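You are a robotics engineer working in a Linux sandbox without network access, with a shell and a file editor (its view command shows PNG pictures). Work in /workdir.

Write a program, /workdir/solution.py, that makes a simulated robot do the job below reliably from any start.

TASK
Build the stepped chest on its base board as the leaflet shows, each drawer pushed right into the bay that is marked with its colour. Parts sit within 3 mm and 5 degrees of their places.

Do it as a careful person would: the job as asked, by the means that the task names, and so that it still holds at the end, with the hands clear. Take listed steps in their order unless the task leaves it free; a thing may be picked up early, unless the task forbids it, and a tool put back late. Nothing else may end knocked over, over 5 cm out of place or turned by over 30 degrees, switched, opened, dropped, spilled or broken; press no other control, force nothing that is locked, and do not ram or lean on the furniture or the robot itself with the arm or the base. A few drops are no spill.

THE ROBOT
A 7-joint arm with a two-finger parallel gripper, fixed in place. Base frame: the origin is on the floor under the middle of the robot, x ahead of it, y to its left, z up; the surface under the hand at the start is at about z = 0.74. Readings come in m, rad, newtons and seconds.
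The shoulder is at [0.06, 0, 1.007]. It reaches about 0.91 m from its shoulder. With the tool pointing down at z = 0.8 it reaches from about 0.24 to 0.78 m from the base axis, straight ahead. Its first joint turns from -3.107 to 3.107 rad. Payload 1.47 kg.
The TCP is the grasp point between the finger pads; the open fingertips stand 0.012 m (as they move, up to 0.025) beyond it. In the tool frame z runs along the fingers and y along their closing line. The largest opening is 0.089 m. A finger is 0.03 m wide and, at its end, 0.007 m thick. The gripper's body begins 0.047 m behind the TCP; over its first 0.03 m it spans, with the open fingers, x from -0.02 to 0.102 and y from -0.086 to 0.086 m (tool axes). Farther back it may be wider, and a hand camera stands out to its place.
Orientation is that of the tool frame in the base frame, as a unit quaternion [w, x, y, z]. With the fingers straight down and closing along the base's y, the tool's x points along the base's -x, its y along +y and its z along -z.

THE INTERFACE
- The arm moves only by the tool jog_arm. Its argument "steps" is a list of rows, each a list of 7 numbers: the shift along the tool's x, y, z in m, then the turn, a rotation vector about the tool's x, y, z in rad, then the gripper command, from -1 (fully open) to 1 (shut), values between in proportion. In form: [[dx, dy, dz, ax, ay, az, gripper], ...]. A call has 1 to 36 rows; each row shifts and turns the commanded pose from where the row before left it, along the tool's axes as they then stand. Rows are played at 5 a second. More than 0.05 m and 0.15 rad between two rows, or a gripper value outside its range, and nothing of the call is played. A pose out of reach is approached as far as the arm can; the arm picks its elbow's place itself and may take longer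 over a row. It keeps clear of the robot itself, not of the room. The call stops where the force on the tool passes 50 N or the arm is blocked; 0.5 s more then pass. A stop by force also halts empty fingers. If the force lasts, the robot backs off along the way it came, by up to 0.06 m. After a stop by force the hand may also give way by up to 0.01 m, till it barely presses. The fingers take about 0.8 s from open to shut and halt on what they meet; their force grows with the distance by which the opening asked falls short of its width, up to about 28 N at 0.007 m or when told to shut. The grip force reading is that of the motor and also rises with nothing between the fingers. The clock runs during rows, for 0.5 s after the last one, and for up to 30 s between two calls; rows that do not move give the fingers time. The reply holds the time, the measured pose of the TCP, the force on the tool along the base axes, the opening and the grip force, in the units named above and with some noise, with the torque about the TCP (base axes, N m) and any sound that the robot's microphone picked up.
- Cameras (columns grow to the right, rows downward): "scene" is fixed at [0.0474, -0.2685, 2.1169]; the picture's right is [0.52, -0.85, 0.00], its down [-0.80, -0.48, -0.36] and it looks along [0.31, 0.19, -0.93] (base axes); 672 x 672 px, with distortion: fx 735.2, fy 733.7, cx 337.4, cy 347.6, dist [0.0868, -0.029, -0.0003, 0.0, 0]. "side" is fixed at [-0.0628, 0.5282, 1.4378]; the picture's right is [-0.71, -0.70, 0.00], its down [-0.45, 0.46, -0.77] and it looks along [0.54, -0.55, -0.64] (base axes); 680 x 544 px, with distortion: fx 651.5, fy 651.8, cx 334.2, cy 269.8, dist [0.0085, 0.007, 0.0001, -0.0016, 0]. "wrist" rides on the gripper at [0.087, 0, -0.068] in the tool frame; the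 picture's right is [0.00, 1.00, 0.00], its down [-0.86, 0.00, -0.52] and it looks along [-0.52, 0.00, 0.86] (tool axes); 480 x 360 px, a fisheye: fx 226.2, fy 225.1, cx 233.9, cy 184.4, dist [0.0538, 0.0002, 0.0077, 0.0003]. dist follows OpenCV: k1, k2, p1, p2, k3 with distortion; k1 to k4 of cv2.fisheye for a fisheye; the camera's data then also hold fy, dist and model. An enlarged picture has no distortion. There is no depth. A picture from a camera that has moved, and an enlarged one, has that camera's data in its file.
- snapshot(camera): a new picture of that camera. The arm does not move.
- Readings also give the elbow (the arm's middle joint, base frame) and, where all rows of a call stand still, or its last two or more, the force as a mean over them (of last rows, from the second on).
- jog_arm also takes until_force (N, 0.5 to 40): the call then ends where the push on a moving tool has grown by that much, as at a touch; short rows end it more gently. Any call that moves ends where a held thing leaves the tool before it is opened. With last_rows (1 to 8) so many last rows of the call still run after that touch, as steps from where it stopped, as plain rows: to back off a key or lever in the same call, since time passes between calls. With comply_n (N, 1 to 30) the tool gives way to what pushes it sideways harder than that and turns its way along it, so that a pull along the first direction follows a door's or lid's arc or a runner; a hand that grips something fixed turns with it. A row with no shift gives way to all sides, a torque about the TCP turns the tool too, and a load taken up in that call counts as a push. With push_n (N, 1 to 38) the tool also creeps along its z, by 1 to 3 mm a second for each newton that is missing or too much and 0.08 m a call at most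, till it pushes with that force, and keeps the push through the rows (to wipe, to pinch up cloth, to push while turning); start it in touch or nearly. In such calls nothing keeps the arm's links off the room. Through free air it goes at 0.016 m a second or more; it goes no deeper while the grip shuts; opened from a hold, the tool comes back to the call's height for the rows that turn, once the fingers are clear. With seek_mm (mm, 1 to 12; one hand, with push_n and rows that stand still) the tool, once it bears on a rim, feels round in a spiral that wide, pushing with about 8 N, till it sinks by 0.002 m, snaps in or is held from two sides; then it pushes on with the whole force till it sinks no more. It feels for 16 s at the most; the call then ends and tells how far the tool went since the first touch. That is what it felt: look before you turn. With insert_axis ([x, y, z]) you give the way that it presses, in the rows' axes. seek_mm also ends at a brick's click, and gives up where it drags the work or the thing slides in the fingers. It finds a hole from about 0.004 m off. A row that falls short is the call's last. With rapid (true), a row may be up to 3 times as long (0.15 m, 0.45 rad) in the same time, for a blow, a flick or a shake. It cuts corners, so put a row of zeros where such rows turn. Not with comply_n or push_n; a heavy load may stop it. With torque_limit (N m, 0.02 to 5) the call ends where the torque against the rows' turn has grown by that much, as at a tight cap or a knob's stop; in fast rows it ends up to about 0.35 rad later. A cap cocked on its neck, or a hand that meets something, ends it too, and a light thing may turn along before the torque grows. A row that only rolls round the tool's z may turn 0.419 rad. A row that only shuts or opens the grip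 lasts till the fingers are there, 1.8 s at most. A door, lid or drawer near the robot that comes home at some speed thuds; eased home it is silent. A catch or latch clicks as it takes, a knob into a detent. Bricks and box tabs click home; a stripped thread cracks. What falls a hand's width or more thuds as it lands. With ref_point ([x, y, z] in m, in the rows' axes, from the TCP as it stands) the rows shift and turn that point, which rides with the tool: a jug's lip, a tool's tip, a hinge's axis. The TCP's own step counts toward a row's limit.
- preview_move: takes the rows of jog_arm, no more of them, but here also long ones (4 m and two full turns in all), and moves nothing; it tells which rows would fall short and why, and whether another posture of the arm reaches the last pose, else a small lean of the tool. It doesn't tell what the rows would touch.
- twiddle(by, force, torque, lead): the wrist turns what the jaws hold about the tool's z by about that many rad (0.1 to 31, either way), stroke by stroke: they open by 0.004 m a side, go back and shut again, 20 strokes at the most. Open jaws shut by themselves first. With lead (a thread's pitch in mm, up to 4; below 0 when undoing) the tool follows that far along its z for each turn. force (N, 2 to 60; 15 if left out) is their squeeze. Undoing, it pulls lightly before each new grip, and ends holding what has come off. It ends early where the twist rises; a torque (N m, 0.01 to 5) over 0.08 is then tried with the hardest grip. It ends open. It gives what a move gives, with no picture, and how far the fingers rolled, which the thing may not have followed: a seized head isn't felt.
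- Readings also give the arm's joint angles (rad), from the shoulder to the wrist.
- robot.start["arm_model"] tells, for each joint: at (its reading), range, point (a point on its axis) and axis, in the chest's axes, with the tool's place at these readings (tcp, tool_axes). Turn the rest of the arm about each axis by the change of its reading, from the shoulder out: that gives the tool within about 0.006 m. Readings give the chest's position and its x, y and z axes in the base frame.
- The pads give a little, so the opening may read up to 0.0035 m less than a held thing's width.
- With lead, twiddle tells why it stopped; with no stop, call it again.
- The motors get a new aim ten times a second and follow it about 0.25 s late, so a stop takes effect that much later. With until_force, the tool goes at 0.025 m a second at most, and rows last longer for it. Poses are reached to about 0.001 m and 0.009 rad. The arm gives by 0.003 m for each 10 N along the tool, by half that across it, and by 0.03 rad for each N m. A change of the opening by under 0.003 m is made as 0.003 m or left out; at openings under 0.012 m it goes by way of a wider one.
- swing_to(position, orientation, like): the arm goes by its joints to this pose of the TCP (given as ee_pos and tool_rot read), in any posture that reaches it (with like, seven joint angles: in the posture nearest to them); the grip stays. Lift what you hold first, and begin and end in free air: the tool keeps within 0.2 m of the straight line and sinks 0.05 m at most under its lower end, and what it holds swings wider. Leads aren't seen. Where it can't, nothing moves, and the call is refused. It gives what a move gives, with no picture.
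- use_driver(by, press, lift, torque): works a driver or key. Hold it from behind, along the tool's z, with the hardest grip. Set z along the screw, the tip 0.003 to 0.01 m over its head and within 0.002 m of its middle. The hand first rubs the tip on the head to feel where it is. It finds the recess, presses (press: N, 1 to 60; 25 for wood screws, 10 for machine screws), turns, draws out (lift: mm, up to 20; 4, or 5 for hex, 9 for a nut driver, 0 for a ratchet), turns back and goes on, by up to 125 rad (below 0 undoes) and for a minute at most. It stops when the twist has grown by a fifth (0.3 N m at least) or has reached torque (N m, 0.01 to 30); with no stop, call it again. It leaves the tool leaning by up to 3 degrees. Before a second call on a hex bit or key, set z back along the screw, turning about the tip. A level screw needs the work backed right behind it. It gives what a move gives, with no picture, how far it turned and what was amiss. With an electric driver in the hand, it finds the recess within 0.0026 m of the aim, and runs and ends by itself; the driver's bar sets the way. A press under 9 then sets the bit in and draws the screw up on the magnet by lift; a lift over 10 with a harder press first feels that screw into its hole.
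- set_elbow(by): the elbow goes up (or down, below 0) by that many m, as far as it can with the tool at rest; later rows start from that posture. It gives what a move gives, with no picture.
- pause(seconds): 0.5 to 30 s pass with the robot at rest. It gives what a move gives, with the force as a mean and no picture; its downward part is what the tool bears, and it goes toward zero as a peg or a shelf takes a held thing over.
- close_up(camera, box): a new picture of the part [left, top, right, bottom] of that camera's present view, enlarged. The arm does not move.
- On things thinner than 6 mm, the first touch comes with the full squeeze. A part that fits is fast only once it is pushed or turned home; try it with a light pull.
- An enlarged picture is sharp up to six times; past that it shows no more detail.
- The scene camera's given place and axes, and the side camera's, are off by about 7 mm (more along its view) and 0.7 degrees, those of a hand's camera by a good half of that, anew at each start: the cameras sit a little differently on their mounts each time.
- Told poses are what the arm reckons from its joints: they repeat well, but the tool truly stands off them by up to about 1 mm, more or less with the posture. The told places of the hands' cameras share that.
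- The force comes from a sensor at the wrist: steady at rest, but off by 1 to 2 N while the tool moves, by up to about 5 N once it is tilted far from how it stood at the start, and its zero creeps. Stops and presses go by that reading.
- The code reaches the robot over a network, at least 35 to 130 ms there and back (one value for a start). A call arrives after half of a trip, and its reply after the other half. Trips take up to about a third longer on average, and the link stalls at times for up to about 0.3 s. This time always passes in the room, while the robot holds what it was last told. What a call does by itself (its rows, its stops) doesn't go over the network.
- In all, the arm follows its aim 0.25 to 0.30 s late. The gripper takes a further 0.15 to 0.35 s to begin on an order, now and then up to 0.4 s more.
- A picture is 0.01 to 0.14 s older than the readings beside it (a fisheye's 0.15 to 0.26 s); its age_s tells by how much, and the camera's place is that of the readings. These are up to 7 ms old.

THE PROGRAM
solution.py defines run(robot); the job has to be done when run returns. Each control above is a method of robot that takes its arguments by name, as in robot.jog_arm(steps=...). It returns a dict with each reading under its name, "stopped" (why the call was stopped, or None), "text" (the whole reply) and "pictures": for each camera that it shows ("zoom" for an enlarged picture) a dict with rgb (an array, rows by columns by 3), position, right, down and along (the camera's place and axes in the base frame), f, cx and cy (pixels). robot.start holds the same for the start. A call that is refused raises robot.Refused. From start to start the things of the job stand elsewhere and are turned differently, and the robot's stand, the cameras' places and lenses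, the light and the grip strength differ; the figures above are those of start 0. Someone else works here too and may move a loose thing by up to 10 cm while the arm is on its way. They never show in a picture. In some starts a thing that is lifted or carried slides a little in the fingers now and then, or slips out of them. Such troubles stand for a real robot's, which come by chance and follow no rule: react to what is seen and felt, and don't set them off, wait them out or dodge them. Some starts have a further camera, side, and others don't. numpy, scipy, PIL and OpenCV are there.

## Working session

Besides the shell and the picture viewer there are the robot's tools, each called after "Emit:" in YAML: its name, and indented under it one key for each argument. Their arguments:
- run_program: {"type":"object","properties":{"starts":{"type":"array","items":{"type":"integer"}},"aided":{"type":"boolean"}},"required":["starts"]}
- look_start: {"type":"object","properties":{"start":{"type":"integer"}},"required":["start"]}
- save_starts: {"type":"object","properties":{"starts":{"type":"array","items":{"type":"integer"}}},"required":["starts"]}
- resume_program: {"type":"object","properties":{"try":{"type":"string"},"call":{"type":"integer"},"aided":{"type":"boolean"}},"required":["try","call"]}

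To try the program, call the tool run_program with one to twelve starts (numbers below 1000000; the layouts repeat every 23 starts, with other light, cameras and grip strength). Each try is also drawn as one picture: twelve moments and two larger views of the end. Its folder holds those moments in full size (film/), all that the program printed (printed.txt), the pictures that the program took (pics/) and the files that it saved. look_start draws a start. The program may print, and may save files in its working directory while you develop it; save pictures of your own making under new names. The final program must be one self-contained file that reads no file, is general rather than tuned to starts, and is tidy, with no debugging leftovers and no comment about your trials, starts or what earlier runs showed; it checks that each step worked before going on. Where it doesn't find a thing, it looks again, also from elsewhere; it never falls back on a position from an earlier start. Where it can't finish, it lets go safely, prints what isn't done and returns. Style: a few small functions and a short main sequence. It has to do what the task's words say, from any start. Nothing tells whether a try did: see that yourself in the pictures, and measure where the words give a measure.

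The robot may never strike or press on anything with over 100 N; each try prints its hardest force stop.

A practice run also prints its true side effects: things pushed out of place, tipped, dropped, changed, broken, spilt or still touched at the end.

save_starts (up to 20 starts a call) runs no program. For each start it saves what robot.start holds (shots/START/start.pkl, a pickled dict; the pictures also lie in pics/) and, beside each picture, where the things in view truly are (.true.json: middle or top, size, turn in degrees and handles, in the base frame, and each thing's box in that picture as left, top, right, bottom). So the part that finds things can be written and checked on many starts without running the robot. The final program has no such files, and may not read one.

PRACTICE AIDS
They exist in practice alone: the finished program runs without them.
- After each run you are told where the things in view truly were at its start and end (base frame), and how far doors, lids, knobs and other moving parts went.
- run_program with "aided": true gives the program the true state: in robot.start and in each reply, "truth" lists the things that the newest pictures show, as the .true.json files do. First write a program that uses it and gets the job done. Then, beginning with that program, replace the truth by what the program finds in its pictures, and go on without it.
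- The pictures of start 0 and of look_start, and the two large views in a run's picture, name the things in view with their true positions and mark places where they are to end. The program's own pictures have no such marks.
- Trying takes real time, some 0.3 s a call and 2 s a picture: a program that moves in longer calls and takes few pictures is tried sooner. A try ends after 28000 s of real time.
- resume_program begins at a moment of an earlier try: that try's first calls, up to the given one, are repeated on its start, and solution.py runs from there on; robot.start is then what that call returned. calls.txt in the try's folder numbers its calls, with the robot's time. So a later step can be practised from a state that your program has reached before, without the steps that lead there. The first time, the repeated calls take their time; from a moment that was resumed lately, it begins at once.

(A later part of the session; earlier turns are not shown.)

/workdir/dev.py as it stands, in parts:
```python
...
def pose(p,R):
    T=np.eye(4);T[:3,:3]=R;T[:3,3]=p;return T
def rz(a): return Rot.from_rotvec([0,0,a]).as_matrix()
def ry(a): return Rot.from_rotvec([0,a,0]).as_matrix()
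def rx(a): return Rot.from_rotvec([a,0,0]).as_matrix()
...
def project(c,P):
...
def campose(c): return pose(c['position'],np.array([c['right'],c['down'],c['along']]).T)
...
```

```bash
cd /workdir; cut -c1-130 runs/004_start0/printed.txt
```

```text
go [ 0.573 -0.03   0.946] err [-0.1  0.   0.9] [0. 0. 2.] [1.895, -0.689, -1.665, 1.857, -0.719, 1.293, -2.7] 2.2 [6.109, -0.524]
go [ 0.466 -0.03   0.897] err [-0.1  0.7 -0.9] [ 4.  2. -4.] [1.229, -0.759, -1.236, 2.496, -0.941, 0.946, -2.534] 4.1 [6.283, -0.
go [ 0.502 -0.02   0.926] err [-0.7 -0.1  0.4] [-3.  3.  1.] [1.511, -0.471, -1.431, 2.183, -0.527, 1.091, -1.981] 6.9 [5.411, -1.
go [ 0.512 -0.117  0.947] err [-0.4 -0.3 -0.5] [-3.  3. -1.] [1.403, -0.326, -1.553, 2.075, -0.365, 1.098, -1.55] 9.4 [4.712, -1.9
go [0.512 0.04  0.943] err [ 0.6 -0.1  1.1] [ 4. -1.  1.] [1.581, -0.194, -1.435, 2.136, -0.223, 1.049, -1.309] 11.4 [4.363, -2.26
go [ 0.48  -0.007  0.951] err [ 0.1  0.4 -0.3] [ 4.  2. -3.] [0.991, -0.391, -0.878, 2.365, -0.552, 0.97, -0.408] 14.1 [3.665, -2.
go [ 0.425 -0.03   0.947] err [-0.   0.2  0.5] [-4. -0.  2.] [0.791, -0.475, -0.791, 2.417, -0.377, 1.1, 0.236] 16.9 [3.142, -3.84
go [ 0.569 -0.03   0.95 ] err [ 0.2 -0.2 -0.6] [-4.  2.  2.] [0.883, 0.262, -1.023, 1.908, 0.246, 1.107, -0.236] 19.0 [3.84, -2.79
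go [ 0.482 -0.056  0.951] err [-0.3  0.2  0.2] [ 3.  1. -0.] [0.806, -0.367, -0.951, 2.346, -0.168, 0.897, 0.723] 21.7 [2.443, -4.
go [0.511 0.029 0.966] err [-0.2 -0.7  0.1] [-1. -1.  1.] [0.761, -0.065, -0.684, 2.101, -0.044, 1.093, 1.656] 24.5 [1.396, -4.712
go [ 0.513 -0.087  0.95 ] err [0.6 0.1 0.2] [-1. -1. -2.] [0.614, -0.012, -0.803, 2.101, -0.009, 1.052, 1.374] 26.4 [1.571, -4.363
go [ 0.5   -0.044  0.936] err [-0.4 -0.1  0.2] [-2. -1.  1.] [0.616, -0.068, -0.703, 2.194, -0.052, 1.002, 2.203] 28.8 [0.873, -5.
go [ 0.5 -0.2  1. ] err [ 0.4  0.6 -1. ] [-1. -4. -3.] [0.407, 0.035, -0.846, 1.916, 0.031, 1.203, 2.304] 30.5 [0.698, -5.236]
go [ 0.588 -0.27   0.955] err [ 0.9 -0.4  0.3] [2. 2. 1.] [0.159, 0.572, -0.848, 1.494, 0.435, 1.272, 2.005] 32.5 [1.222, -5.411]
go [ 0.618 -0.283  0.954] err [-0.1 -0.4 -0.3] [3. 4. 4.] [0.005, 0.661, -0.71, 1.3, 0.422, 1.326, 1.548] 34.5 [1.745, -4.887]
go [ 0.648 -0.235  0.98 ] err [-0.  -0.2 -0.2] [-1. -1.  2.] [-0.023, 0.653, -0.571, 1.176, 0.339, 1.403, 1.019] 36.8 [2.269, -4.3
go [ 0.728 -0.211  0.992] err [20.6  3.5  3.1] [   4.    1. -262.] [-0.234, 1.094, -0.55, 0.323, 0.49, 1.765, 2.075] 39.0 [1.047, 
go [ 0.588 -0.41   0.925] err [-0.6  0.1  0.8] [-6. -1.  1.] [-0.318, 0.867, -0.656, 1.021, 0.497, 1.398, 1.866] 41.7 [1.222, -5.2
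go [ 0.618 -0.423  0.924] err [0.1 0.2 0.1] [ 4.  2. -0.] [-0.482, 1.058, -0.532, 0.614, 0.457, 1.536, 1.463] 43.7 [1.571, -4.712]
go [ 0.648 -0.375  0.95 ] err [-0.3  1.1 -0.1] [ 3. -0. -2.] [-0.508, 1.152, -0.398, 0.314, 0.365, 1.695, 0.941] 46.1 [0.175, -0.1
go [ 0.728 -0.351  0.962] err [83.9 10.1 11.5] [    2.    -2. -1172.] [-0.508, 1.152, -0.398, 0.314, 0.365, 1.695, 0.941] 47.0 [2.
go [ 0.345 -0.232  0.835] err [-1.2  1.2 -0.4] [-2. -2. -1.] [0.202, -0.176, -0.897, 2.587, -0.216, 0.677, 2.325] 50.6 [0.698, -6.
go [ 0.342 -0.239  0.83 ] err [ 0.9 -0.   0.2] [-4. -2.  3.] [0.335, -0.176, -1.058, 2.578, -0.246, 0.67, 1.625] 53.0 [1.396, -5.4
go [ 0.348 -0.24   0.83 ] err [ 0.1 -0.5  0.4] [-0.  3. -2.] [0.489, -0.194, -1.201, 2.56, -0.291, 0.672, 0.965] 55.5 [2.094, -4.7
go [ 0.354 -0.237  0.83 ] err [-0.4  0.3 -0.6] [1. 2. 4.] [0.621, -0.267, -1.323, 2.548, -0.408, 0.7, 0.37] 58.0 [2.793, -4.014]
go [ 0.356 -0.23   0.83 ] err [ 0.2 -0.2 -0.2] [-2.  2.  0.] [0.733, -0.417, -1.417, 2.536, -0.611, 0.77, -0.264] 60.4 [3.665, -3.
go [ 0.26  -0.236  0.86 ] err [0.2 0.6 0.1] [ 8. -2.  0.] [0.202, -0.745, -1.08, 2.691, -0.771, 1.025, -0.326] 62.2 [3.84, -2.967]
go [0.254 0.057 0.866] err [-0.7 -0.2  2. ] [-6. -4.  2.] [0.529, -0.97, -0.288, 3.051, -0.274, 1.065, 0.504] 65.1 [3.142, -4.363]
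go [0.361 0.057 0.853] err [ 0.2  0.4 -1. ] [-2.  2.  0.] [0.59, -0.412, -0.428, 2.766, -0.244, 0.766, 0.374] 67.0 [3.316, -4.014]
go [0.354 0.072 0.853] err [ 0.1 -1.  -0.3] [-3.  3. -2.] [0.771, -0.457, -0.562, 2.779, -0.34, 0.784, -0.358] 69.6 [4.014, -3.316
go [0.341 0.077 0.853] err [-0.1  0.5 -0.2] [0. 6. 0.] [0.901, -0.539, -0.682, 2.8, -0.449, 0.827, -0.953] 72.1 [4.712, -2.618]
go [0.353 0.041 0.853] err [-0.  -0.1 -0.5] [-5. -2. -4.] [0.386, -0.428, -0.264, 2.798, -0.157, 0.771, 1.197] 76.9 [2.269, -4.887
go [0.248 0.253 0.866] err [-0.  -0.6  1. ] [-4.  4.  2.] [0.915, -0.372, 0.021, 2.726, 0.003, 0.787, 0.935] 79.6 [2.618, -4.887]
go [0.355 0.253 0.853] err [0.7 0.9 0.4] [ 4. -2.  4.] [0.806, -0.087, -0.103, 2.501, -0.007, 0.728, 0.714] 81.4 [2.269, -3.84]
go [0.348 0.268 0.853] err [-0.6 -0.2 -0.1] [ 4. -0. -2.] [0.848, -0.073, -0.099, 2.484, -0.005, 0.733, -0.106] 84.1 [3.142, -2.96
go [0.335 0.273 0.853] err [ 0.3 -0.3 -0.4] [-3. -3. -1.] [0.88, -0.091, -0.096, 2.501, -0.021, 0.731, -0.761] 86.5 [3.84, -2.269]
go [0.347 0.237 0.853] err [ 0.1 -0.8 -0.7] [-1. -2.  1.] [0.74, -0.141, -0.051, 2.553, -0.009, 0.73, 1.637] 91.4 [1.396, -4.712]
go [0.371 0.334 0.865] err [-0.4  0.   0.8] [-2.  6. -2.] [0.805, 0.094, 0.019, 2.248, -0.009, 0.798, 0.829] 94.0 [2.269, -3.84]
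go [0.478 0.334 0.852] err [0.3 0.2 0.3] [-0. -8.  0.] [0.695, 0.353, -0.026, 1.929, 0.017, 0.864, 0.661] 95.9 [2.967, -4.363]
go [0.471 0.349 0.852] err [-0.3 -0.3  0.3] [ 0.  0. -4.] [0.644, 0.363, 0.066, 1.918, -0.031, 0.862, -0.136] 98.5 [3.84, -3.491]
go [0.458 0.354 0.852] err [ 0.3 -0.4 -0.5] [-3.  0. -1.] [0.557, 0.347, 0.185, 1.944, -0.084, 0.855, -0.771] 100.8 [4.014, -2.793
go [0.47  0.318 0.852] err [ 0.4  0.1 -0.1] [ 4. -2.  5.] [0.806, 0.302, -0.157, 2.011, 0.065, 0.831, 1.56] 105.7 [1.571, -5.236]
go [0.5  0.2  1.05] err [ 0.5  0.3 -1. ] [-3. -3. -3.] [0.524, 0.012, -0.096, 1.785, -0.002, 1.342, -0.932] 109.7 [3.84, -2.094]
go [0.661 0.233 1.   ] err [ 0.4 -0.3  1.1] [ 0.  0. -1.] [0.428, 0.653, -0.101, 1.038, 0.061, 1.454, -1.717] 112.1 [5.061, -1.396
go [0.627 0.198 1.   ] err [0.5 0.8 0. ] [6. 1. 1.] [0.342, 0.45, -0.005, 1.346, 0.0, 1.349, -2.32] 114.6 [5.76, -0.698]
go [0.618 0.15  1.   ] err [-0.5 -0.4 -0.1] [-4. -0.  1.] [0.206, 0.358, 0.068, 1.484, -0.021, 1.3, -2.983] 117.0 [6.283, 0.0]
go [0.712 0.156 1.043] err [ 7.7 -3.4  4.3] [ -4.   3. -34.] [0.237, 0.974, -0.009, 0.356, 0.012, 1.81, -2.66] 118.7 [5.76, -0.349
go [0.703 0.19  1.028] err [-5.3 -2.2 -1.3] [  -3.    0. -196.] [0.304, 0.963, -0.106, 0.405, 0.089, 1.773, -1.393] 121.5 [4.538, 
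go [0.694 0.103 1.051] err [0.1 0.1 0. ] [ 3. -3.  1.] [0.182, 0.709, -0.04, 0.791, 0.023, 1.646, -1.307] 123.5 [4.538, -1.92]
go [0.55 0.1  1.08] err [-0.5 -0.1  0.6] [-2.  8.  2.] [0.37, 0.068, -0.175, 1.641, 0.009, 1.426, 0.199] 126.5 [2.793, -3.142]
go [0.55 0.1  1.08] err [ 0.5 -0.2 -0.3] [ 0.  0. -5.] [0.391, 0.079, -0.201, 1.625, 0.016, 1.44, 1.525] 129.2 [1.571, -4.538]
go [0.719 0.08  1.   ] err [-0.2  0.9  1.1] [-9. -5.  1.] [0.209, 0.796, -0.202, 0.805, 0.148, 1.562, 1.407] 131.4 [1.745, -4.712]
go [0.67  0.083 1.   ] err [-0.5 -0.3 -0.2] [ 3. -5. -3.] [0.354, 0.524, -0.318, 1.262, 0.162, 1.375, 1.984] 133.8 [1.222, -5.236]
go [0.637 0.107 1.   ] err [-0.3 -0.4 -0.5] [0. 0. 2.] [0.52, 0.422, -0.438, 1.429, 0.18, 1.328, 2.517] 136.0 [0.524, -5.76]
```

```bash
cd /workdir; cp runs/004_start0/log.pkl geo0.pkl; cat > show.py <<'E'
import sys,pickle,cv2,numpy as np
def montage(ims,cols,out,size=None):
    if size: ims=[cv2.resize(i,None,fx=size/max(i.shape[:2]),fy=size/max(i.shape[:2]),interpolation=cv2.INTER_CUBIC if size>max(i.shape[:2]) else cv2.INTER_AREA) for i in ims]
    H=max(i.shape[0] for i in ims);W=max(i.shape[1] for i in ims);rows=(len(ims)+cols-1)//cols
    o=np.zeros((rows*H,cols*W,3),np.uint8)
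    for k,i in enumerate(ims): o[k//cols*H:k//cols*H+i.shape[0],k%cols*W:k%cols*W+i.shape[1]]=i
    cv2.imwrite(out,o[...,::-1])
if __name__=='__main__':
    L=pickle.load(open(sys.argv[1],'rb'));ims=[]
    for k in eval(sys.argv[4]):
        i=L[k]['rgb'].copy();cv2.putText(i,str(k),(3,18),0,.6,(255,255,0),2);ims.append(i)
    montage(ims,int(sys.argv[2]),'m0.png',int(sys.argv[3]))
E
python3 -c "
import pickle
L=pickle.load(open('geo0.pkl','rb'));print([(i,l['tag'][:2],int(l['f'])) for i,l in enumerate(L)], set(l['rgb'].shape for l in L))"; python3 show.py geo0.pkl 6 330 "list(range(0,12,2))+list(range(12,26))+[26,27,31,32,36,37,38,39,41,46]"
```

```text
[(0, 'ba', 395), (1, 'ba', 384), (2, 'ba', 394), (3, 'ba', 515), (4, 'ba', 667), (5, 'ba', 415), (6, 'ba', 371), (7, 'ba', 528), (8, 'ba', 406), (9, 'ba', 487), (10, 'ba', 644), (11, 'ba', 422), (12, 'pa', 694), (13, 'pa', 702), (14, 'pa', 677), (15, 'pa', 564), (16, 'pa', 689), (17, 'pa', 700), (18, 'pa', 677), (19, 'pa', 677), (20, 'dr', 669), (21, 'dr', 610), (22, 'dr', 649), (23, 'dr', 632), (24, 'dr', 744), (25, 'dr', 588), (26, 'na', 613), (27, 'na', 955), (28, 'na', 679), (29, 'na', 784), (30, 'na', 680), (31, 'wi', 609), (32, 'wi', 947), (33, 'wi', 677), (34, 'wi', 784), (35, 'wi', 680), (36, 'sh', 612), (37, 'sh', 945), (38, 'sh', 676), (39, 'sh', 785), (40, 'sh', 679), (41, 'up', 508), (42, 'up', 979), (43, 'up', 1109), (44, 'up', 1099), (45, 'up', 1538), (46, 'up', 486), (47, 'up', 934), (48, 'up', 1033), (49, 'up', 1045), (50, 'up', 1469), (51, 'up', 522), (52, 'up', 1027), (53, 'up', 1044), (54, 'up', 1189), (55, 'up', 1597), (56, 'up', 478), (57, 'up', 1022), (58, 'up', 1079), (59, 'up', 1086), (60, 'up', 1455), (61, 'up', 592), (62, 'up', 1202), (63, 'up', 1351), (64, 'up', 1305), (65, 'up', 1751), (66,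 'up', 468), (67, 'up', 1014), (68, 'up', 1315), (69, 'up', 1025), (70, 'up', 1577), (71, 'up', 547), (72, 'up', 1142), (73, 'up', 1020), (74, 'up', 1455), (75, 'up', 1533), (76, 'up', 523), (77, 'up', 1064), (78, 'up', 956), (79, 'up', 1313), (80, 'up', 1462), (81, 'up', 478), (82, 'up', 952), (83, 'up', 908), (84, 'up', 1133), (85, 'up', 1389)] {(480, 480, 3)}
```

View /workdir/m0.png

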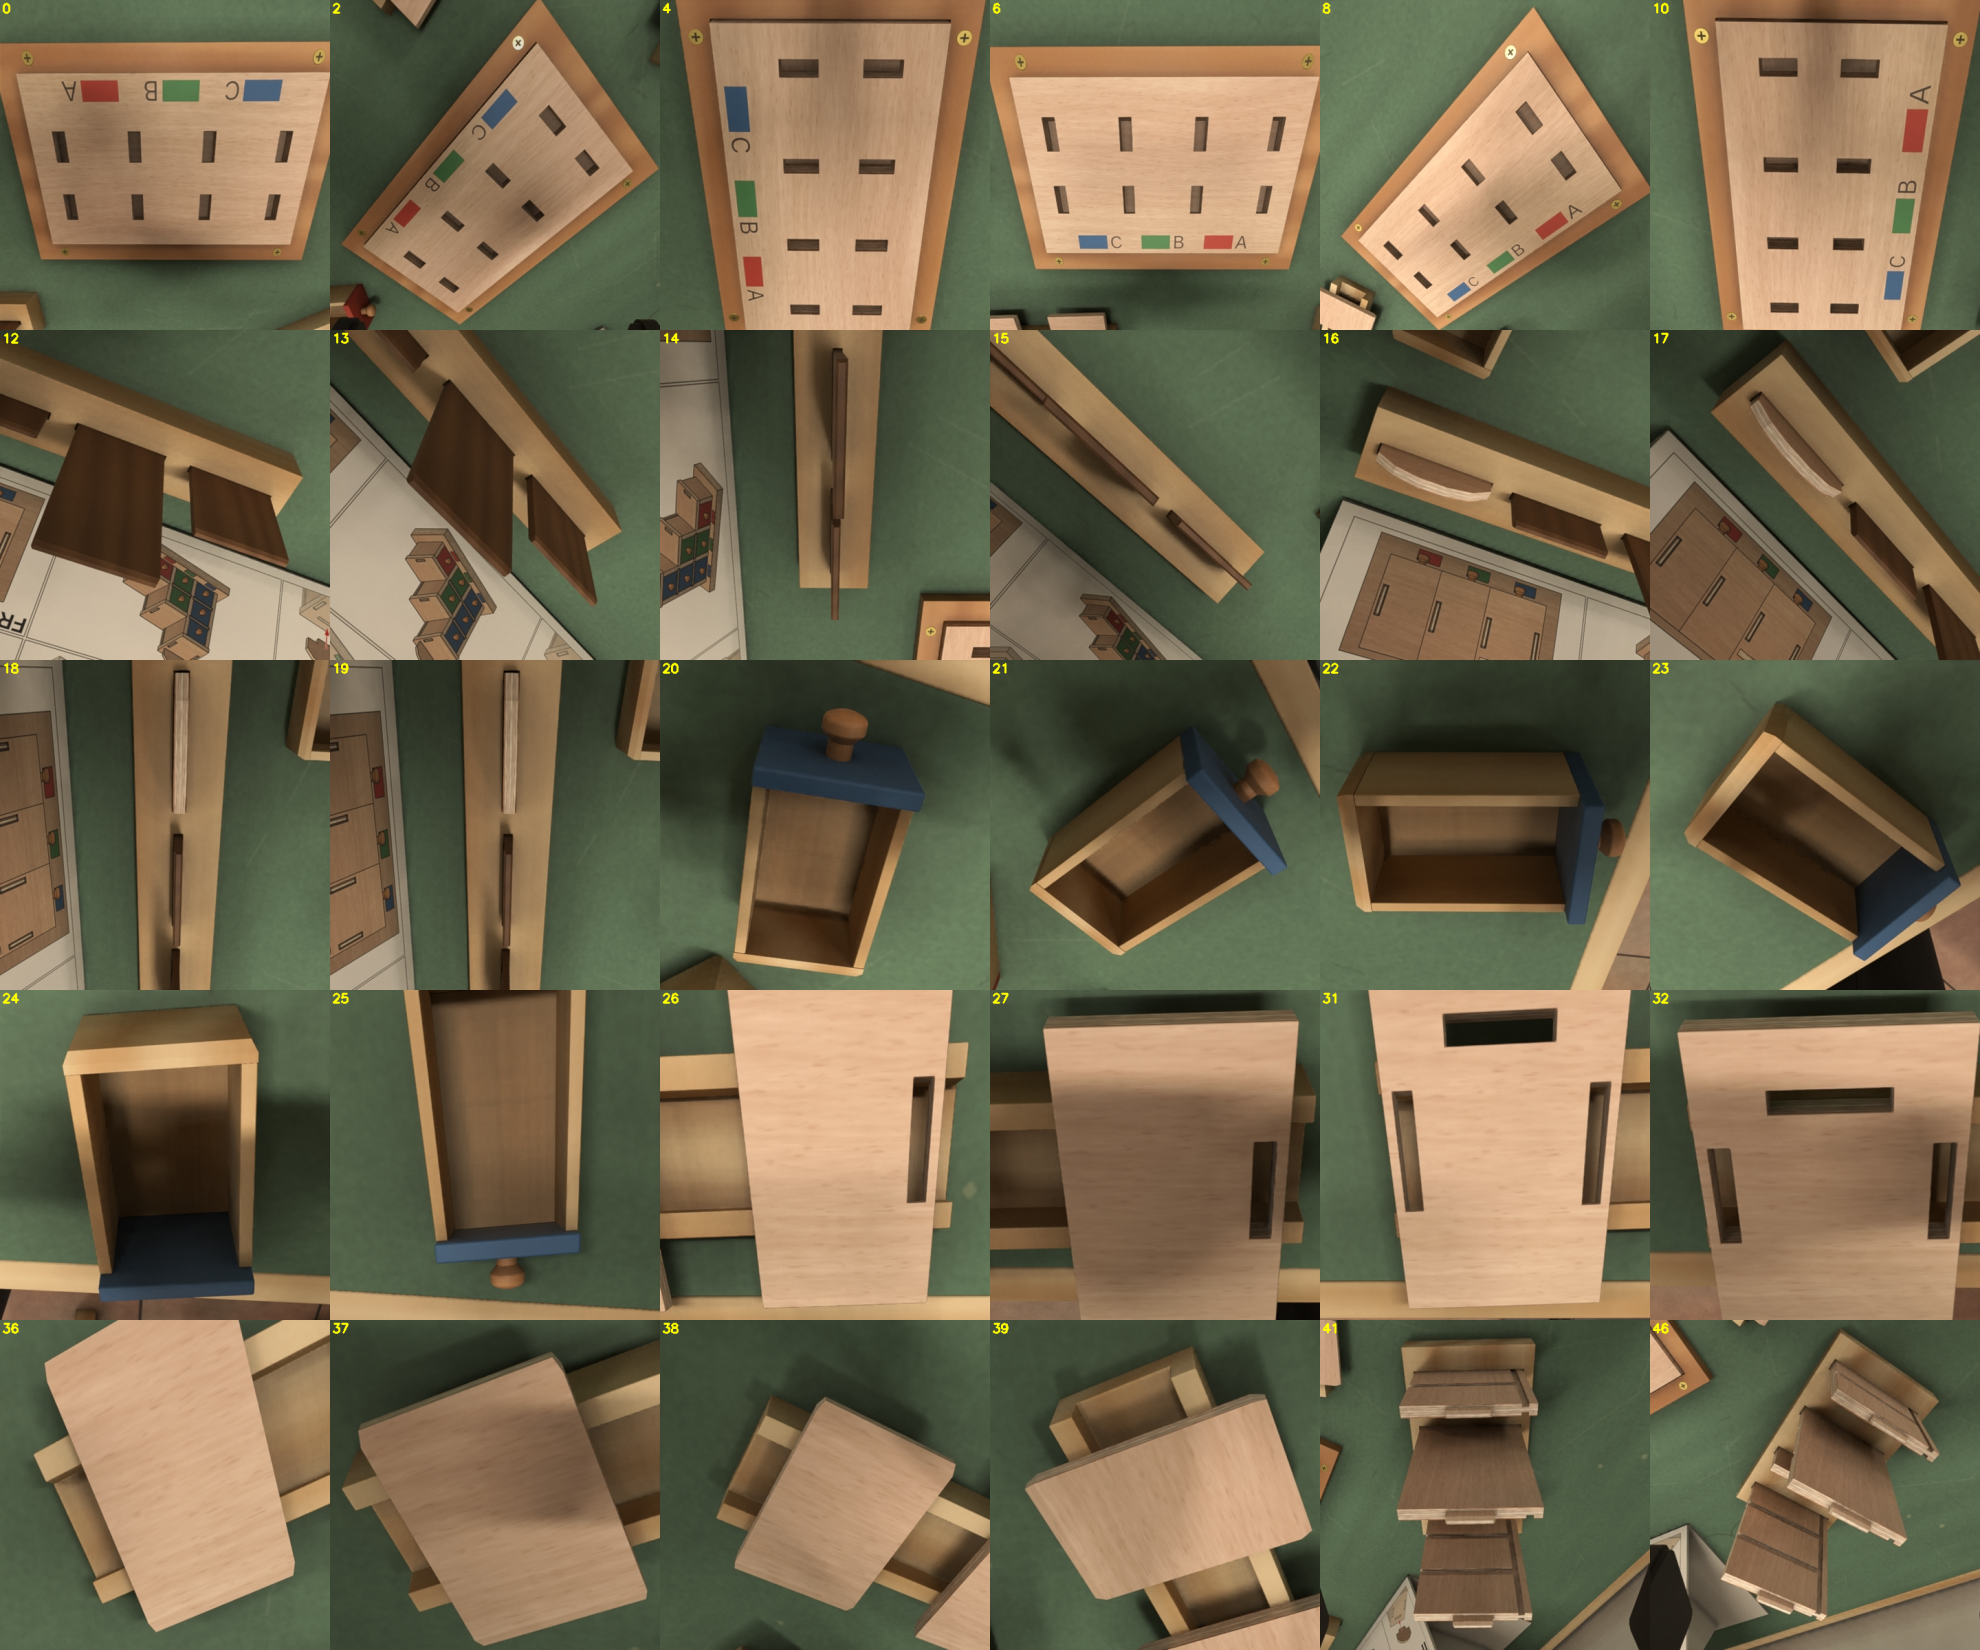

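```bash
cd /workdir; python3 - <<'E'
from dev import *
L=pickle.load(open('geo0.pkl','rb'));S=pickle.load(open('shots/0/start.pkl','rb'))
pts=np.array([.512,-.03,.755])+np.array([[x,y,0] for x in(-1,1) for y in(-1,1)])*[.07,.12,0]
for k in (0,4,10):
    c=dict(S['pictures']['wrist']);c.update({n:L[k][n] for n in('position','right','down','along')})
    uv=project(c,pts);print(uv.min(0).round(),uv.max(0).round(),project(L[k],pts).round().tolist(),L[k]['f'],L[k]['cx'],L[k]['cy'])
E
python3 show.py geo0.pkl 4 480 "[47,48,49,53,54,57,72,73,77,78,79,83]"
```

```text
[124.  28.] [343. 144.] [[-0.0, 105.0], [480.0, 104.0], [65.0, 372.0], [416.0, 372.0]] 395.2 240.3 448.0
[172.  95.] [297. 248.] [[108.0, 477.0], [41.0, 0.0], [367.0, 478.0], [436.0, 1.0]] 667.5 236.7 283.9
[173.  82.] [297. 239.] [[430.0, 6.0], [358.0, 478.0], [50.0, 0.0], [109.0, 476.0]] 644.2 236.7 318.3
```

View /workdir/m0.png

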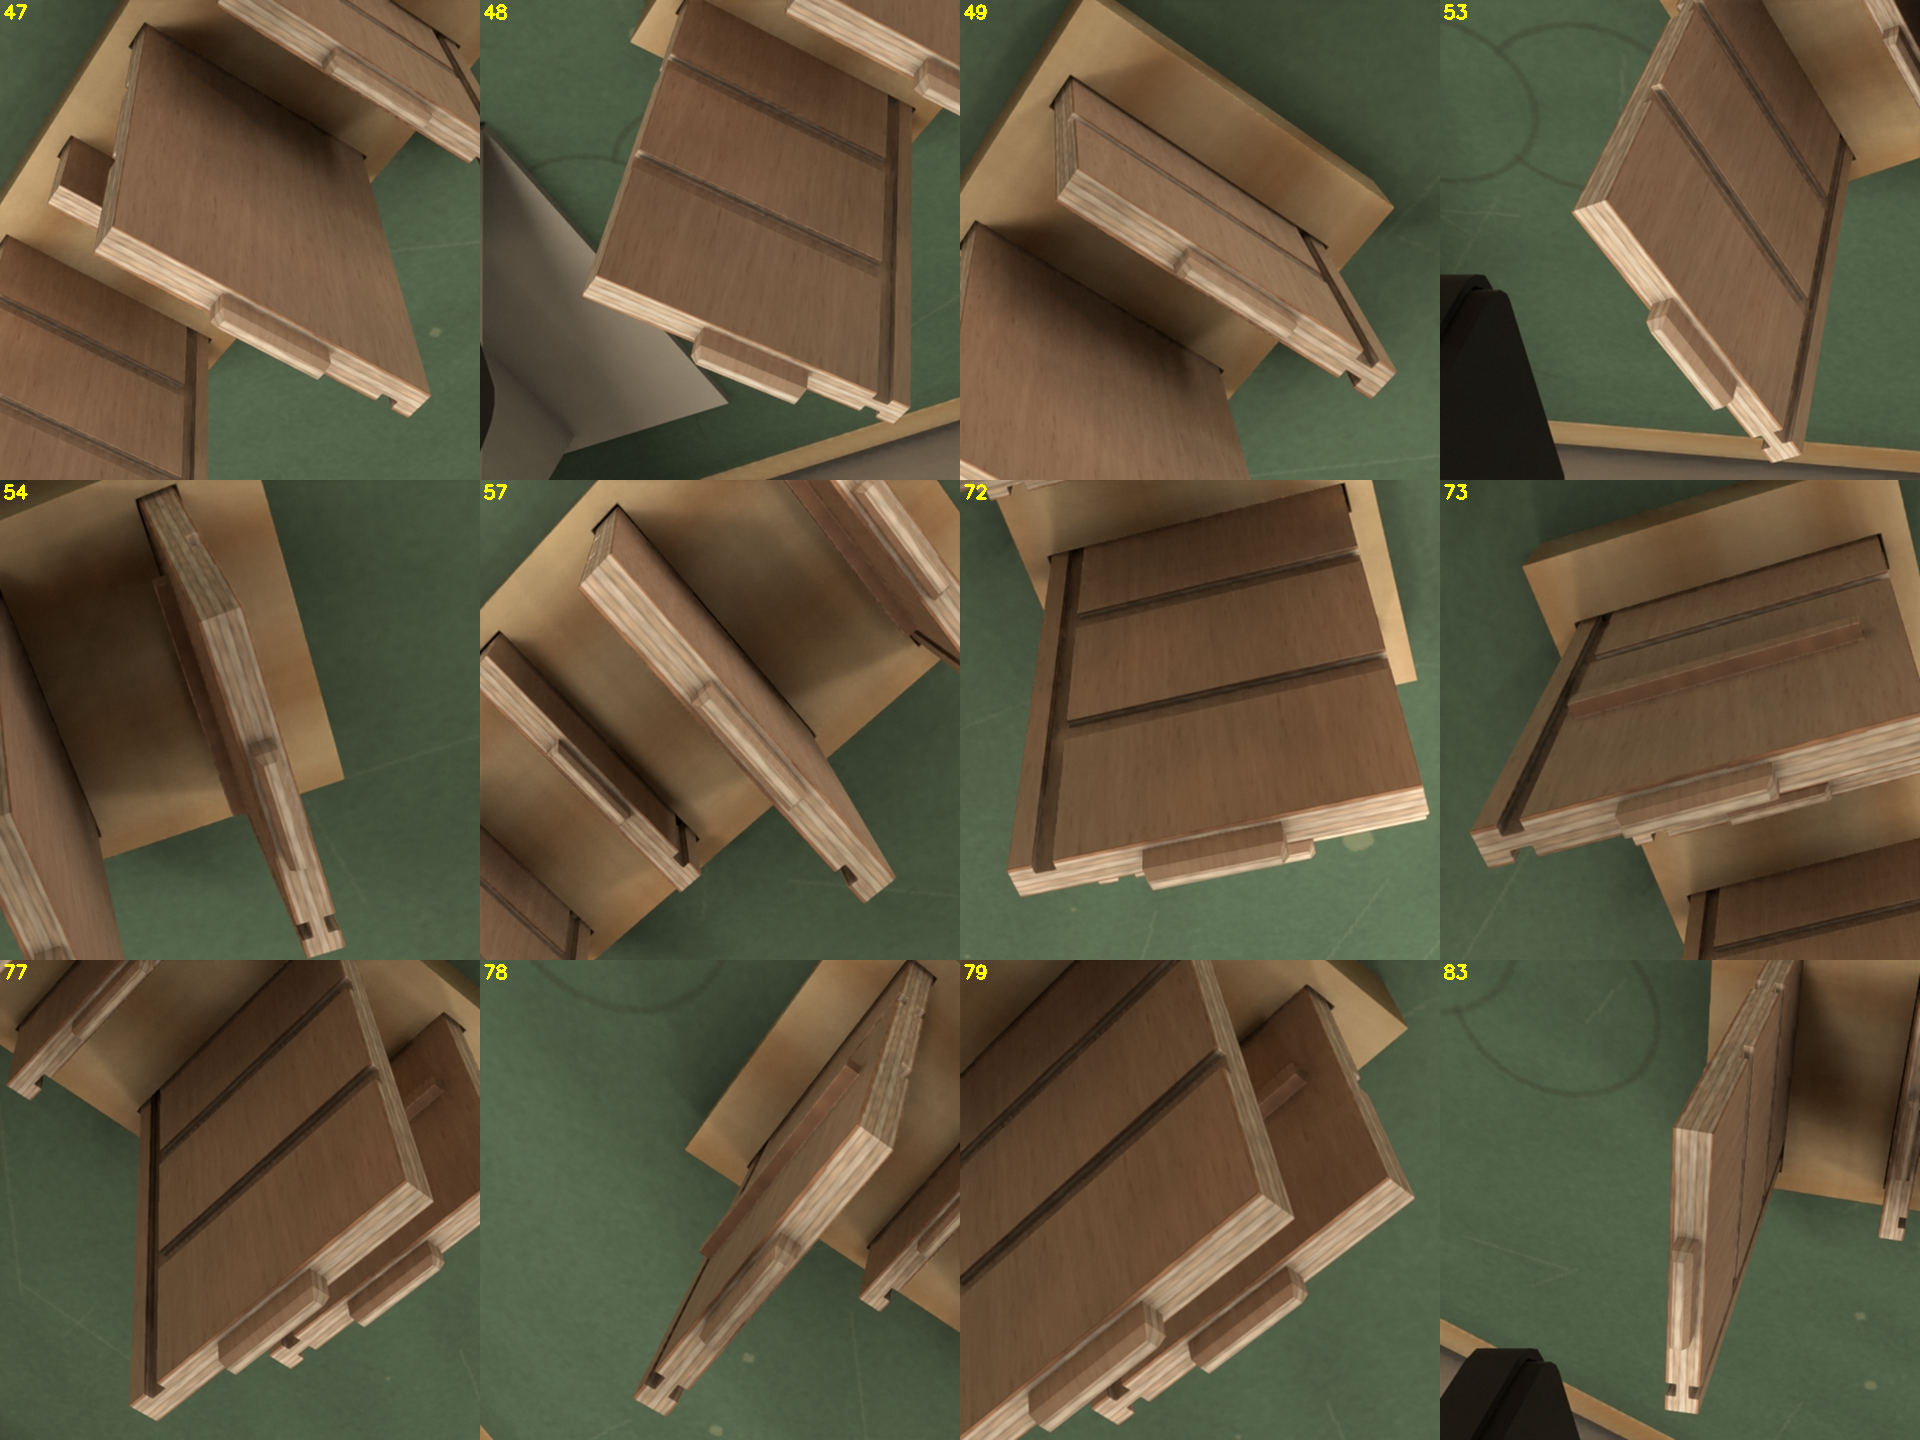

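```bash
cd /workdir; cat > meas.py <<'E'
from dev import *
import cv2
from scipy.optimize import least_squares
from scipy.ndimage import map_coordinates
from show import montage
def se3(x): return pose(x[:3],Rot.from_rotvec(x[3:6]).as_matrix())
def tf(T,P): return P@T[:3,:3].T+T[:3,3]
def pix(v,C,P):
    Q=(P-C[:3,3])@C[:3,:3];return Q[:,:2]/Q[:,2:]*v['f']+[v['cx'],v['cy']]
def hidden(P,eye,boxes,eps=.0004):
    d=eye-P;d=d/np.linalg.norm(d,axis=1,keepdims=True);h=np.zeros(len(P),bool)
    for b in boxes:
        b=np.array(b).reshape(3,2);t0=(b[:,0]+eps/4-P)/d;t1=(b[:,1]-eps/4-P)/d
        lo=np.minimum(t0,t1).max(1);hi=np.maximum(t0,t1).min(1);h|=(hi>lo)&(hi>eps)
    return h
def search(v,uv,t,R):
    if 'img' not in v: v['img']=cv2.GaussianBlur(np.sqrt(v['rgb'].astype(np.float32)),(0,0),.7)
    n=np.stack([-t[:,1],t[:,0]],1);s=np.arange(-R-1,R+1.01,.5);a=np.arange(-3,4)
    xy=(uv[:,None,None]+n[:,None,None]*s[None,:,None,None]+t[:,None,None]*a[None,None,:,None]).astype(np.float32)
    pr=np.stack([map_coordinates(v['img'][...,c],[xy[...,1],xy[...,0]],order=1,mode='nearest') for c in range(3)],-1).mean(2)
    g=np.linalg.norm(pr[:,2:]-pr[:,:-2],axis=-1);s=s[1:-1]
    pk=(g[:,1:-1]>=g[:,2:])&(g[:,1:-1]>g[:,:-2]);sc=g[:,1:-1]*pk*np.exp(-.5*(s[1:-1]/R)**2)
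    k=sc.argmax(1)+1;i=np.arange(len(uv));a,b,c=g[i,k-1],g[i,k],g[i,k+1]
    d=s[k]+.25*(a-c)/np.minimum(a-2*b+c,-1e-6)*pk[i,k-1]
    return uv+n*d[:,None],n,b*pk[i,k-1]
def rect(x0,x1,y0,y1,z): 
    c=[[x0,y0,z],[x1,y0,z],[x1,y1,z],[x0,y1,z]];return [[c[i],c[(i+1)%4]] for i in range(4)]
def fit(views,model,p,free,Rs=(12,8,5,3,2,2),out=None,minG=.15,cols=4,size=480,verbose=True):
    """model(p)->(T,edges mm,boxes mm)"""
    def cam(v,p): return campose(v)@se3(np.array([p.get('h%d'%i,0) for i in range(6)])*1e-3)
    for R in Rs:
        T,E,B=model(p);E=np.array(E,float)*1e-3;obs=[]
        for v in views:
            C=np.linalg.inv(T)@cam(v,p);L=np.linalg.norm(pix(v,C,E[:,0])-pix(v,C,E[:,1]),axis=1)
            idx=[];tt=[]
            for k,l in enumerate(L):
                n=int(min(l,800)/8);idx+=[k]*n;tt+=list((np.arange(n)+.5)/max(n,1)*(1-6/max(l,8))+3/max(l,8))
            idx=np.array(idx);tt=np.array(tt)[:,None];P=E[idx,0]*(1-tt)+E[idx,1]*tt;uv=pix(v,C,P)
            t=pix(v,C,P+(E[idx,1]-E[idx,0])*1e-3)-uv;t/=np.linalg.norm(t,axis=1,keepdims=True)
            ok=(uv>4).all(1)&(uv<np.array(v['rgb'].shape[1::-1])-5).all(1)&~hidden(P,C[:3,3],np.array(B)*1e-3)
            q,n,g=search(v,uv[ok],t[ok],R*v['f']/500);k=g>minG
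            obs.append((idx[ok][k],tt[ok][k],q[k],n[k],np.minimum(g[k],1),uv[ok]))
        def res(x):
            pp=dict(p,**dict(zip(free,x)));T,E,_=model(pp);E=np.array(E,float)*1e-3;r=[]
            for v,(i,t,q,n,g,_) in zip(views,obs):
                r.append(((pix(v,np.linalg.inv(T)@cam(v,pp),E[i,0]*(1-t)+E[i,1]*t)-q)*n).sum(1)*500/v['f'])
            return np.concatenate(r+[(x-x0)*.05])
        x0=np.array([p.get(k,0.) for k in free],float)
        s=least_squares(lambda d:res(x0+d),x0*0,loss='cauchy',f_scale=max(R/5,.4),diff_step=None,max_nfev=15);p=dict(p,**dict(zip(free,x0+s.x)))
    if verbose:
        r=s.fun;k=0;st=[]
        for o in obs: st.append(round(float(np.median(abs(r[k:k+len(o[0])]))),2) if len(o[0]) else None);k+=len(o[0])
        print('med px',st);print({k:round(float(p[k]),2) for k in free})
    if out:
        ims=[]
        for v,o in zip(views,obs):
            im=cv2.resize(v['rgb'],None,fx=2,fy=2,interpolation=cv2.INTER_CUBIC)
            for u in o[5]: cv2.circle(im,tuple(np.round((u*2+.5)*16).astype(int)),30,(0,255,255),-1,cv2.LINE_AA,4)
            ims.append(im)
        montage(ims,cols,out,size)
    return p
def T4(p): return pose(np.array([p['x'],p['y'],p['z']])*1e-3,rz(np.radians(p['yaw']))@rx(p.get('rx',0)*1e-3)@ry(p.get('ry',0)*1e-3))
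def ortho(v,p,T,x0,x1,y0,y1,s=6):
    C=np.linalg.inv(T)@campose(v)@se3(np.array([p.get('h%d'%i,0) for i in range(6)])*1e-3)
    X,Y=np.meshgrid(np.arange(x0,x1,1/s),np.arange(y1,y0,-1/s));uv=pix(v,C,np.stack([X.ravel(),Y.ravel(),X.ravel()*0],1)*1e-3).astype(np.float32).reshape(*X.shape,2)
    im=cv2.remap(v['rgb'],uv[...,0],uv[...,1],cv2.INTER_CUBIC)
    for x in range(int(np.ceil(x0/10))*10,int(x1),10): cv2.line(im,(int((x-x0)*s),0),(int((x-x0)*s),8),(0,255,255));cv2.putText(im,str(x),(int((x-x0)*s)-8,20),0,.35,(0,255,255))
    for y in range(int(np.ceil(y0/10))*10,int(y1),10): cv2.line(im,(0,int((y1-y)*s)),(8,int((y1-y)*s)),(0,255,255));cv2.putText(im,str(y),(10,int((y1-y)*s)+3),0,.35,(0,255,255))
    return im
E
python3 - <<'E'
from meas import *
L=pickle.load(open('geo0.pkl','rb'))
p=dict(x=519,y=-30,z=755,yaw=-90)
montage([ortho(L[k],p,T4(p),-140,140,-95,85,3.4) for k in (0,6,3,9)],2,'m0.png')
E
```

```text
(no output)
```

View /workdir/m0.png

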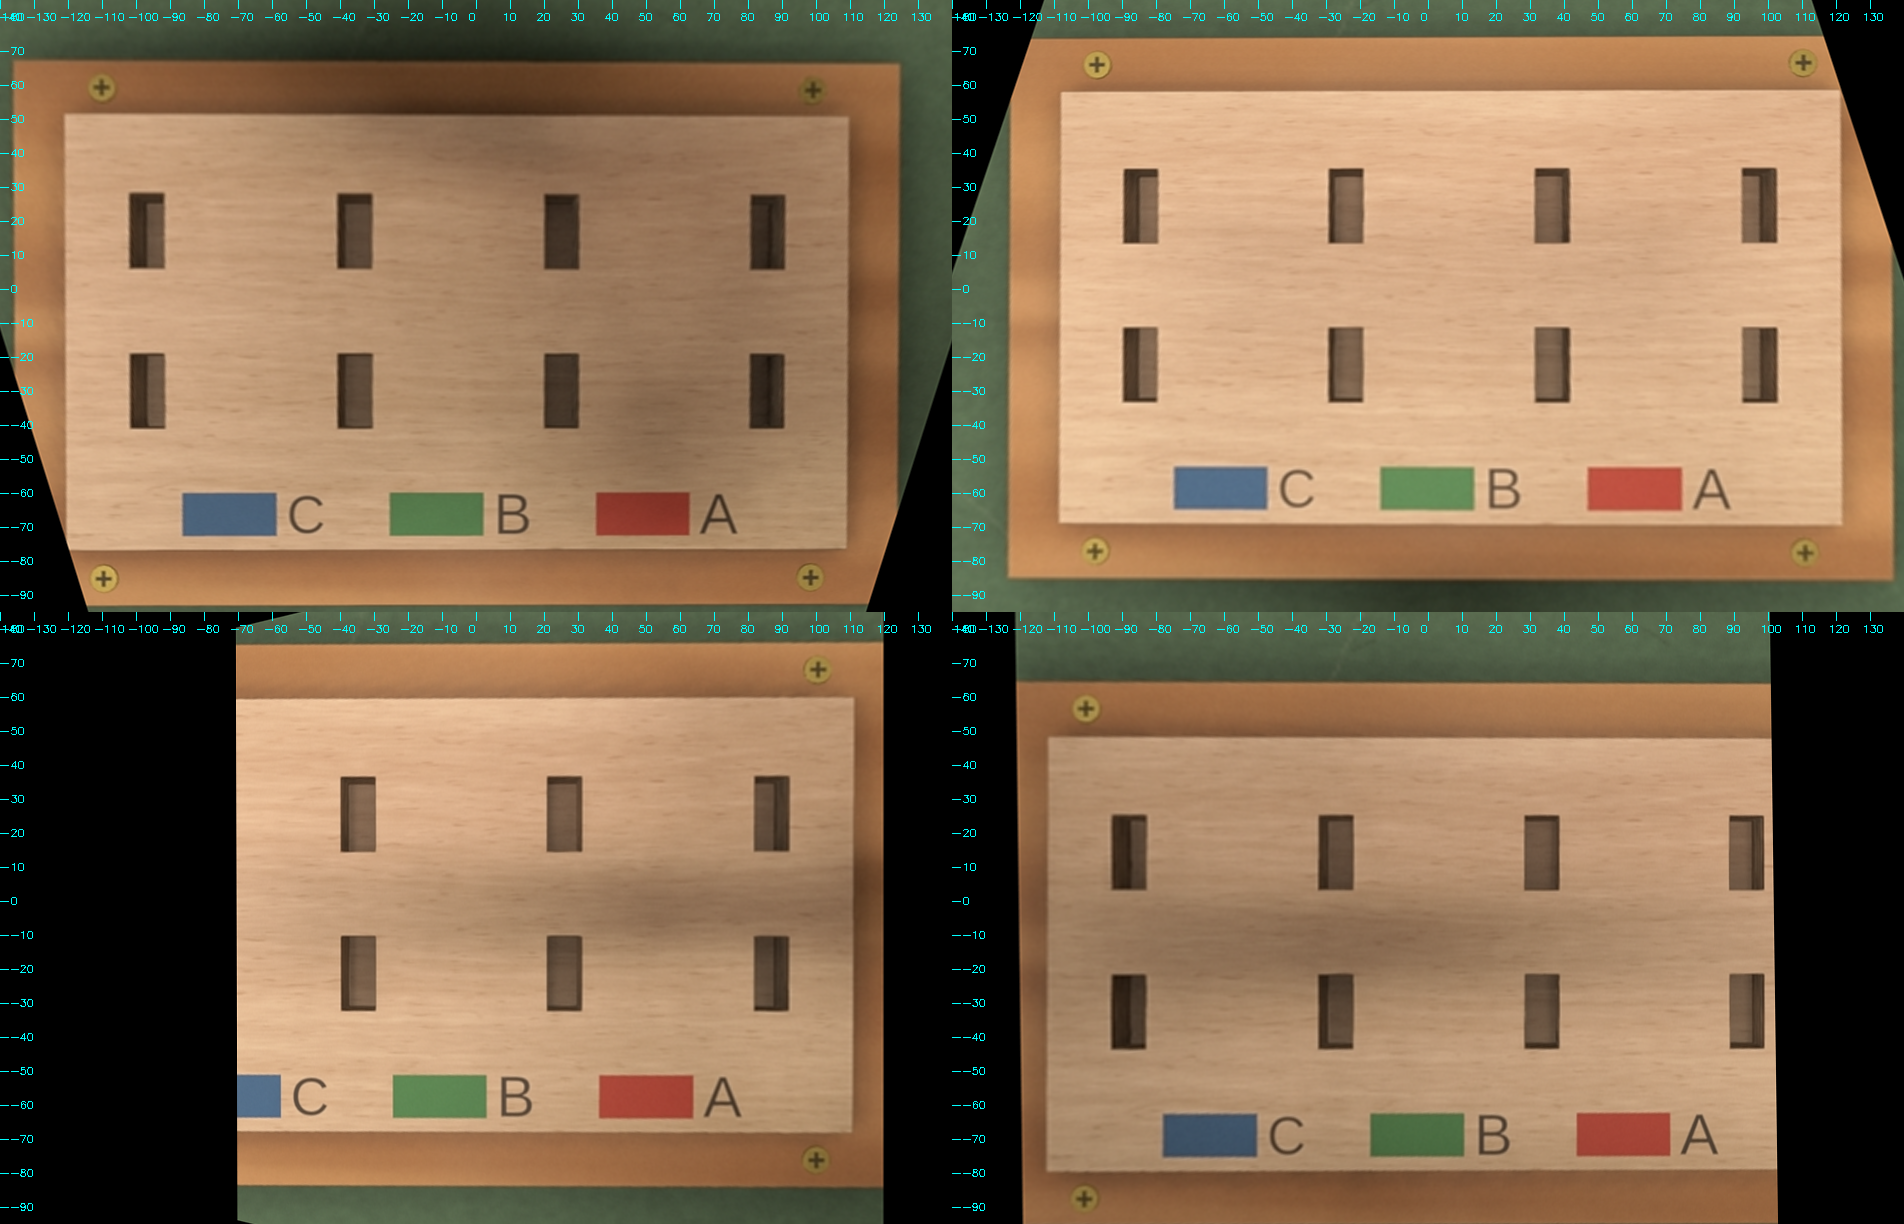

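```bash
cd /workdir; cat > g_base.py <<'E'
from meas import *
L=pickle.load(open('geo0.pkl','rb'))
def base(p):
    E=rect(-p['bw'],p['bw'],p['bf'],p['bb'],0)
    for i in range(4):
        x=(i-1.5)*p['pitch']
        for s in(-1,1): E+=rect(x-p['mw']/2,x+p['mw']/2,s*p['my']-p['ml']/2,s*p['my']+p['ml']/2,0)
    for i in range(3):
        x=(i-1)*p['pitch'];E+=rect(x+p['c0'],x+p['c1'],p['c2'],p['c3'],0)
    return T4(p),E,[]
p=dict(x=516.5,y=-30,z=755,yaw=-90,pitch=60.8,mw=10.3,ml=22,my=23.4,bw=115,bf=-70,bb=57.5,c0=-20,c1=7.5,c2=-66,c3=-53.5,h0=-6,h1=3.5,h2=2)
H=['h%d'%i for i in range(6)]
p=fit(L[:12],base,p,['x','y','yaw','h0','h1'],Rs=(10,8,5))
p=fit(L[:12],base,p,list(dict.fromkeys(list(p)+H)),Rs=(6,4,3,2,2,2))
p=fit(L[:12],base,p,list(p)+['rx','ry'],Rs=(2,2,2))
pickle.dump(p,open('p_base.pkl','wb'))
for v in L[:12]:
    q=fit([v],base,p,['x','y','z','yaw','rx','ry'],Rs=(2,2),verbose=False);print([round(q[k]-p[k],2) for k in ['x','y','z','yaw','rx','ry']])
E
time python3 g_base.py
```

```text
med px [0.45, 3.52, 3.41, 0.62, 0.61, 2.81, 1.22, 0.73, 3.81, 0.78, 0.66, 2.92]
{'x': 515.33, 'y': -30.37, 'yaw': -89.98, 'h0': -5.87, 'h1': 1.76}
med px [0.14, 0.26, 0.13, 0.12, 0.17, 0.24, 0.14, 0.12, 0.15, 0.49, 0.38, 0.16]
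{'x': 515.37, 'y': -30.33, 'z': 757.88, 'yaw': -90.07, 'pitch': 56.98, 'mw': 9.58, 'ml': 20.67, 'my': 22.0, 'bw': 107.85, 'bf': -65.89, 'bb': 53.89, 'c0': -18.91, 'c1': 6.93, 'c2': -61.95, 'c3': -50.15, 'h0': -2.77, 'h1': -0.38, 'h2': 14.8, 'h3': 12.12, 'h4': -9.45, 'h5': -4.49}
med px [0.14, 0.26, 0.13, 0.11, 0.17, 0.25, 0.14, 0.12, 0.15, 0.48, 0.38, 0.16]
{'x': 515.37, 'y': -30.33, 'z': 757.87, 'yaw': -90.07, 'pitch': 56.98, 'mw': 9.58, 'ml': 20.67, 'my': 21.99, 'bw': 107.84, 'bf': -65.87, 'bb': 53.89, 'c0': -18.9, 'c1': 6.92, 'c2': -61.94, 'c3': -50.15, 'h0': -2.77, 'h1': -0.38, 'h2': 14.83, 'h3': 12.14, 'h4': -9.44, 'h5': -4.47, 'rx': -0.52, 'ry': 0.0}
[np.float64(0.06), np.float64(-0.04), np.float64(0.1), np.float64(-0.01), np.float64(-0.58), np.float64(0.29)]
[np.float64(-0.23), np.float64(-0.01), np.float64(-0.01), np.float64(-0.04), np.float64(-1.58), np.float64(-0.58)]
[np.float64(-0.18), np.float64(-0.03), np.float64(0.14), np.float64(0.02), np.float64(-0.72), np.float64(1.84)]
[np.float64(0.03), np.float64(0.13), np.float64(0.01), np.float64(0.03), np.float64(-2.82), np.float64(1.85)]
[np.float64(-0.04), np.float64(0.04), np.float64(-0.08), np.float64(0.01), np.float64(-3.58), np.float64(2.0)]
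[np.float64(0.14), np.float64(-0.1), np.float64(0.09), np.float64(0.01), np.float64(0.57), np.float64(1.73)]
[np.float64(-0.03), np.float64(-0.1), np.float64(0.03), np.float64(0.0), np.float64(2.15), np.float64(0.32)]
[np.float64(0.06), np.float64(0.01), np.float64(0.05), np.float64(-0.03), np.float64(1.76), np.float64(0.75)]
[np.float64(-0.1), np.float64(-0.03), np.float64(0.09), np.float64(-0.03), np.float64(1.52), np.float64(0.93)]
[np.float64(0.3), np.float64(0.02), np.float64(0.21), np.float64(0.01), np.float64(0.24), np.float64(-0.42)]
[np.float64(-0.14), np.float64(0.55), np.float64(-0.04), np.float64(-0.0), np.float64(-0.17), np.float64(-0.19)]
[np.float64(0.03), np.float64(0.06), np.float64(0.12), np.float64(0.0), np.float64(1.74), np.float64(-1.52)]
real	0m2.878s
user	0m4.598s
sys	0m0.132s
```

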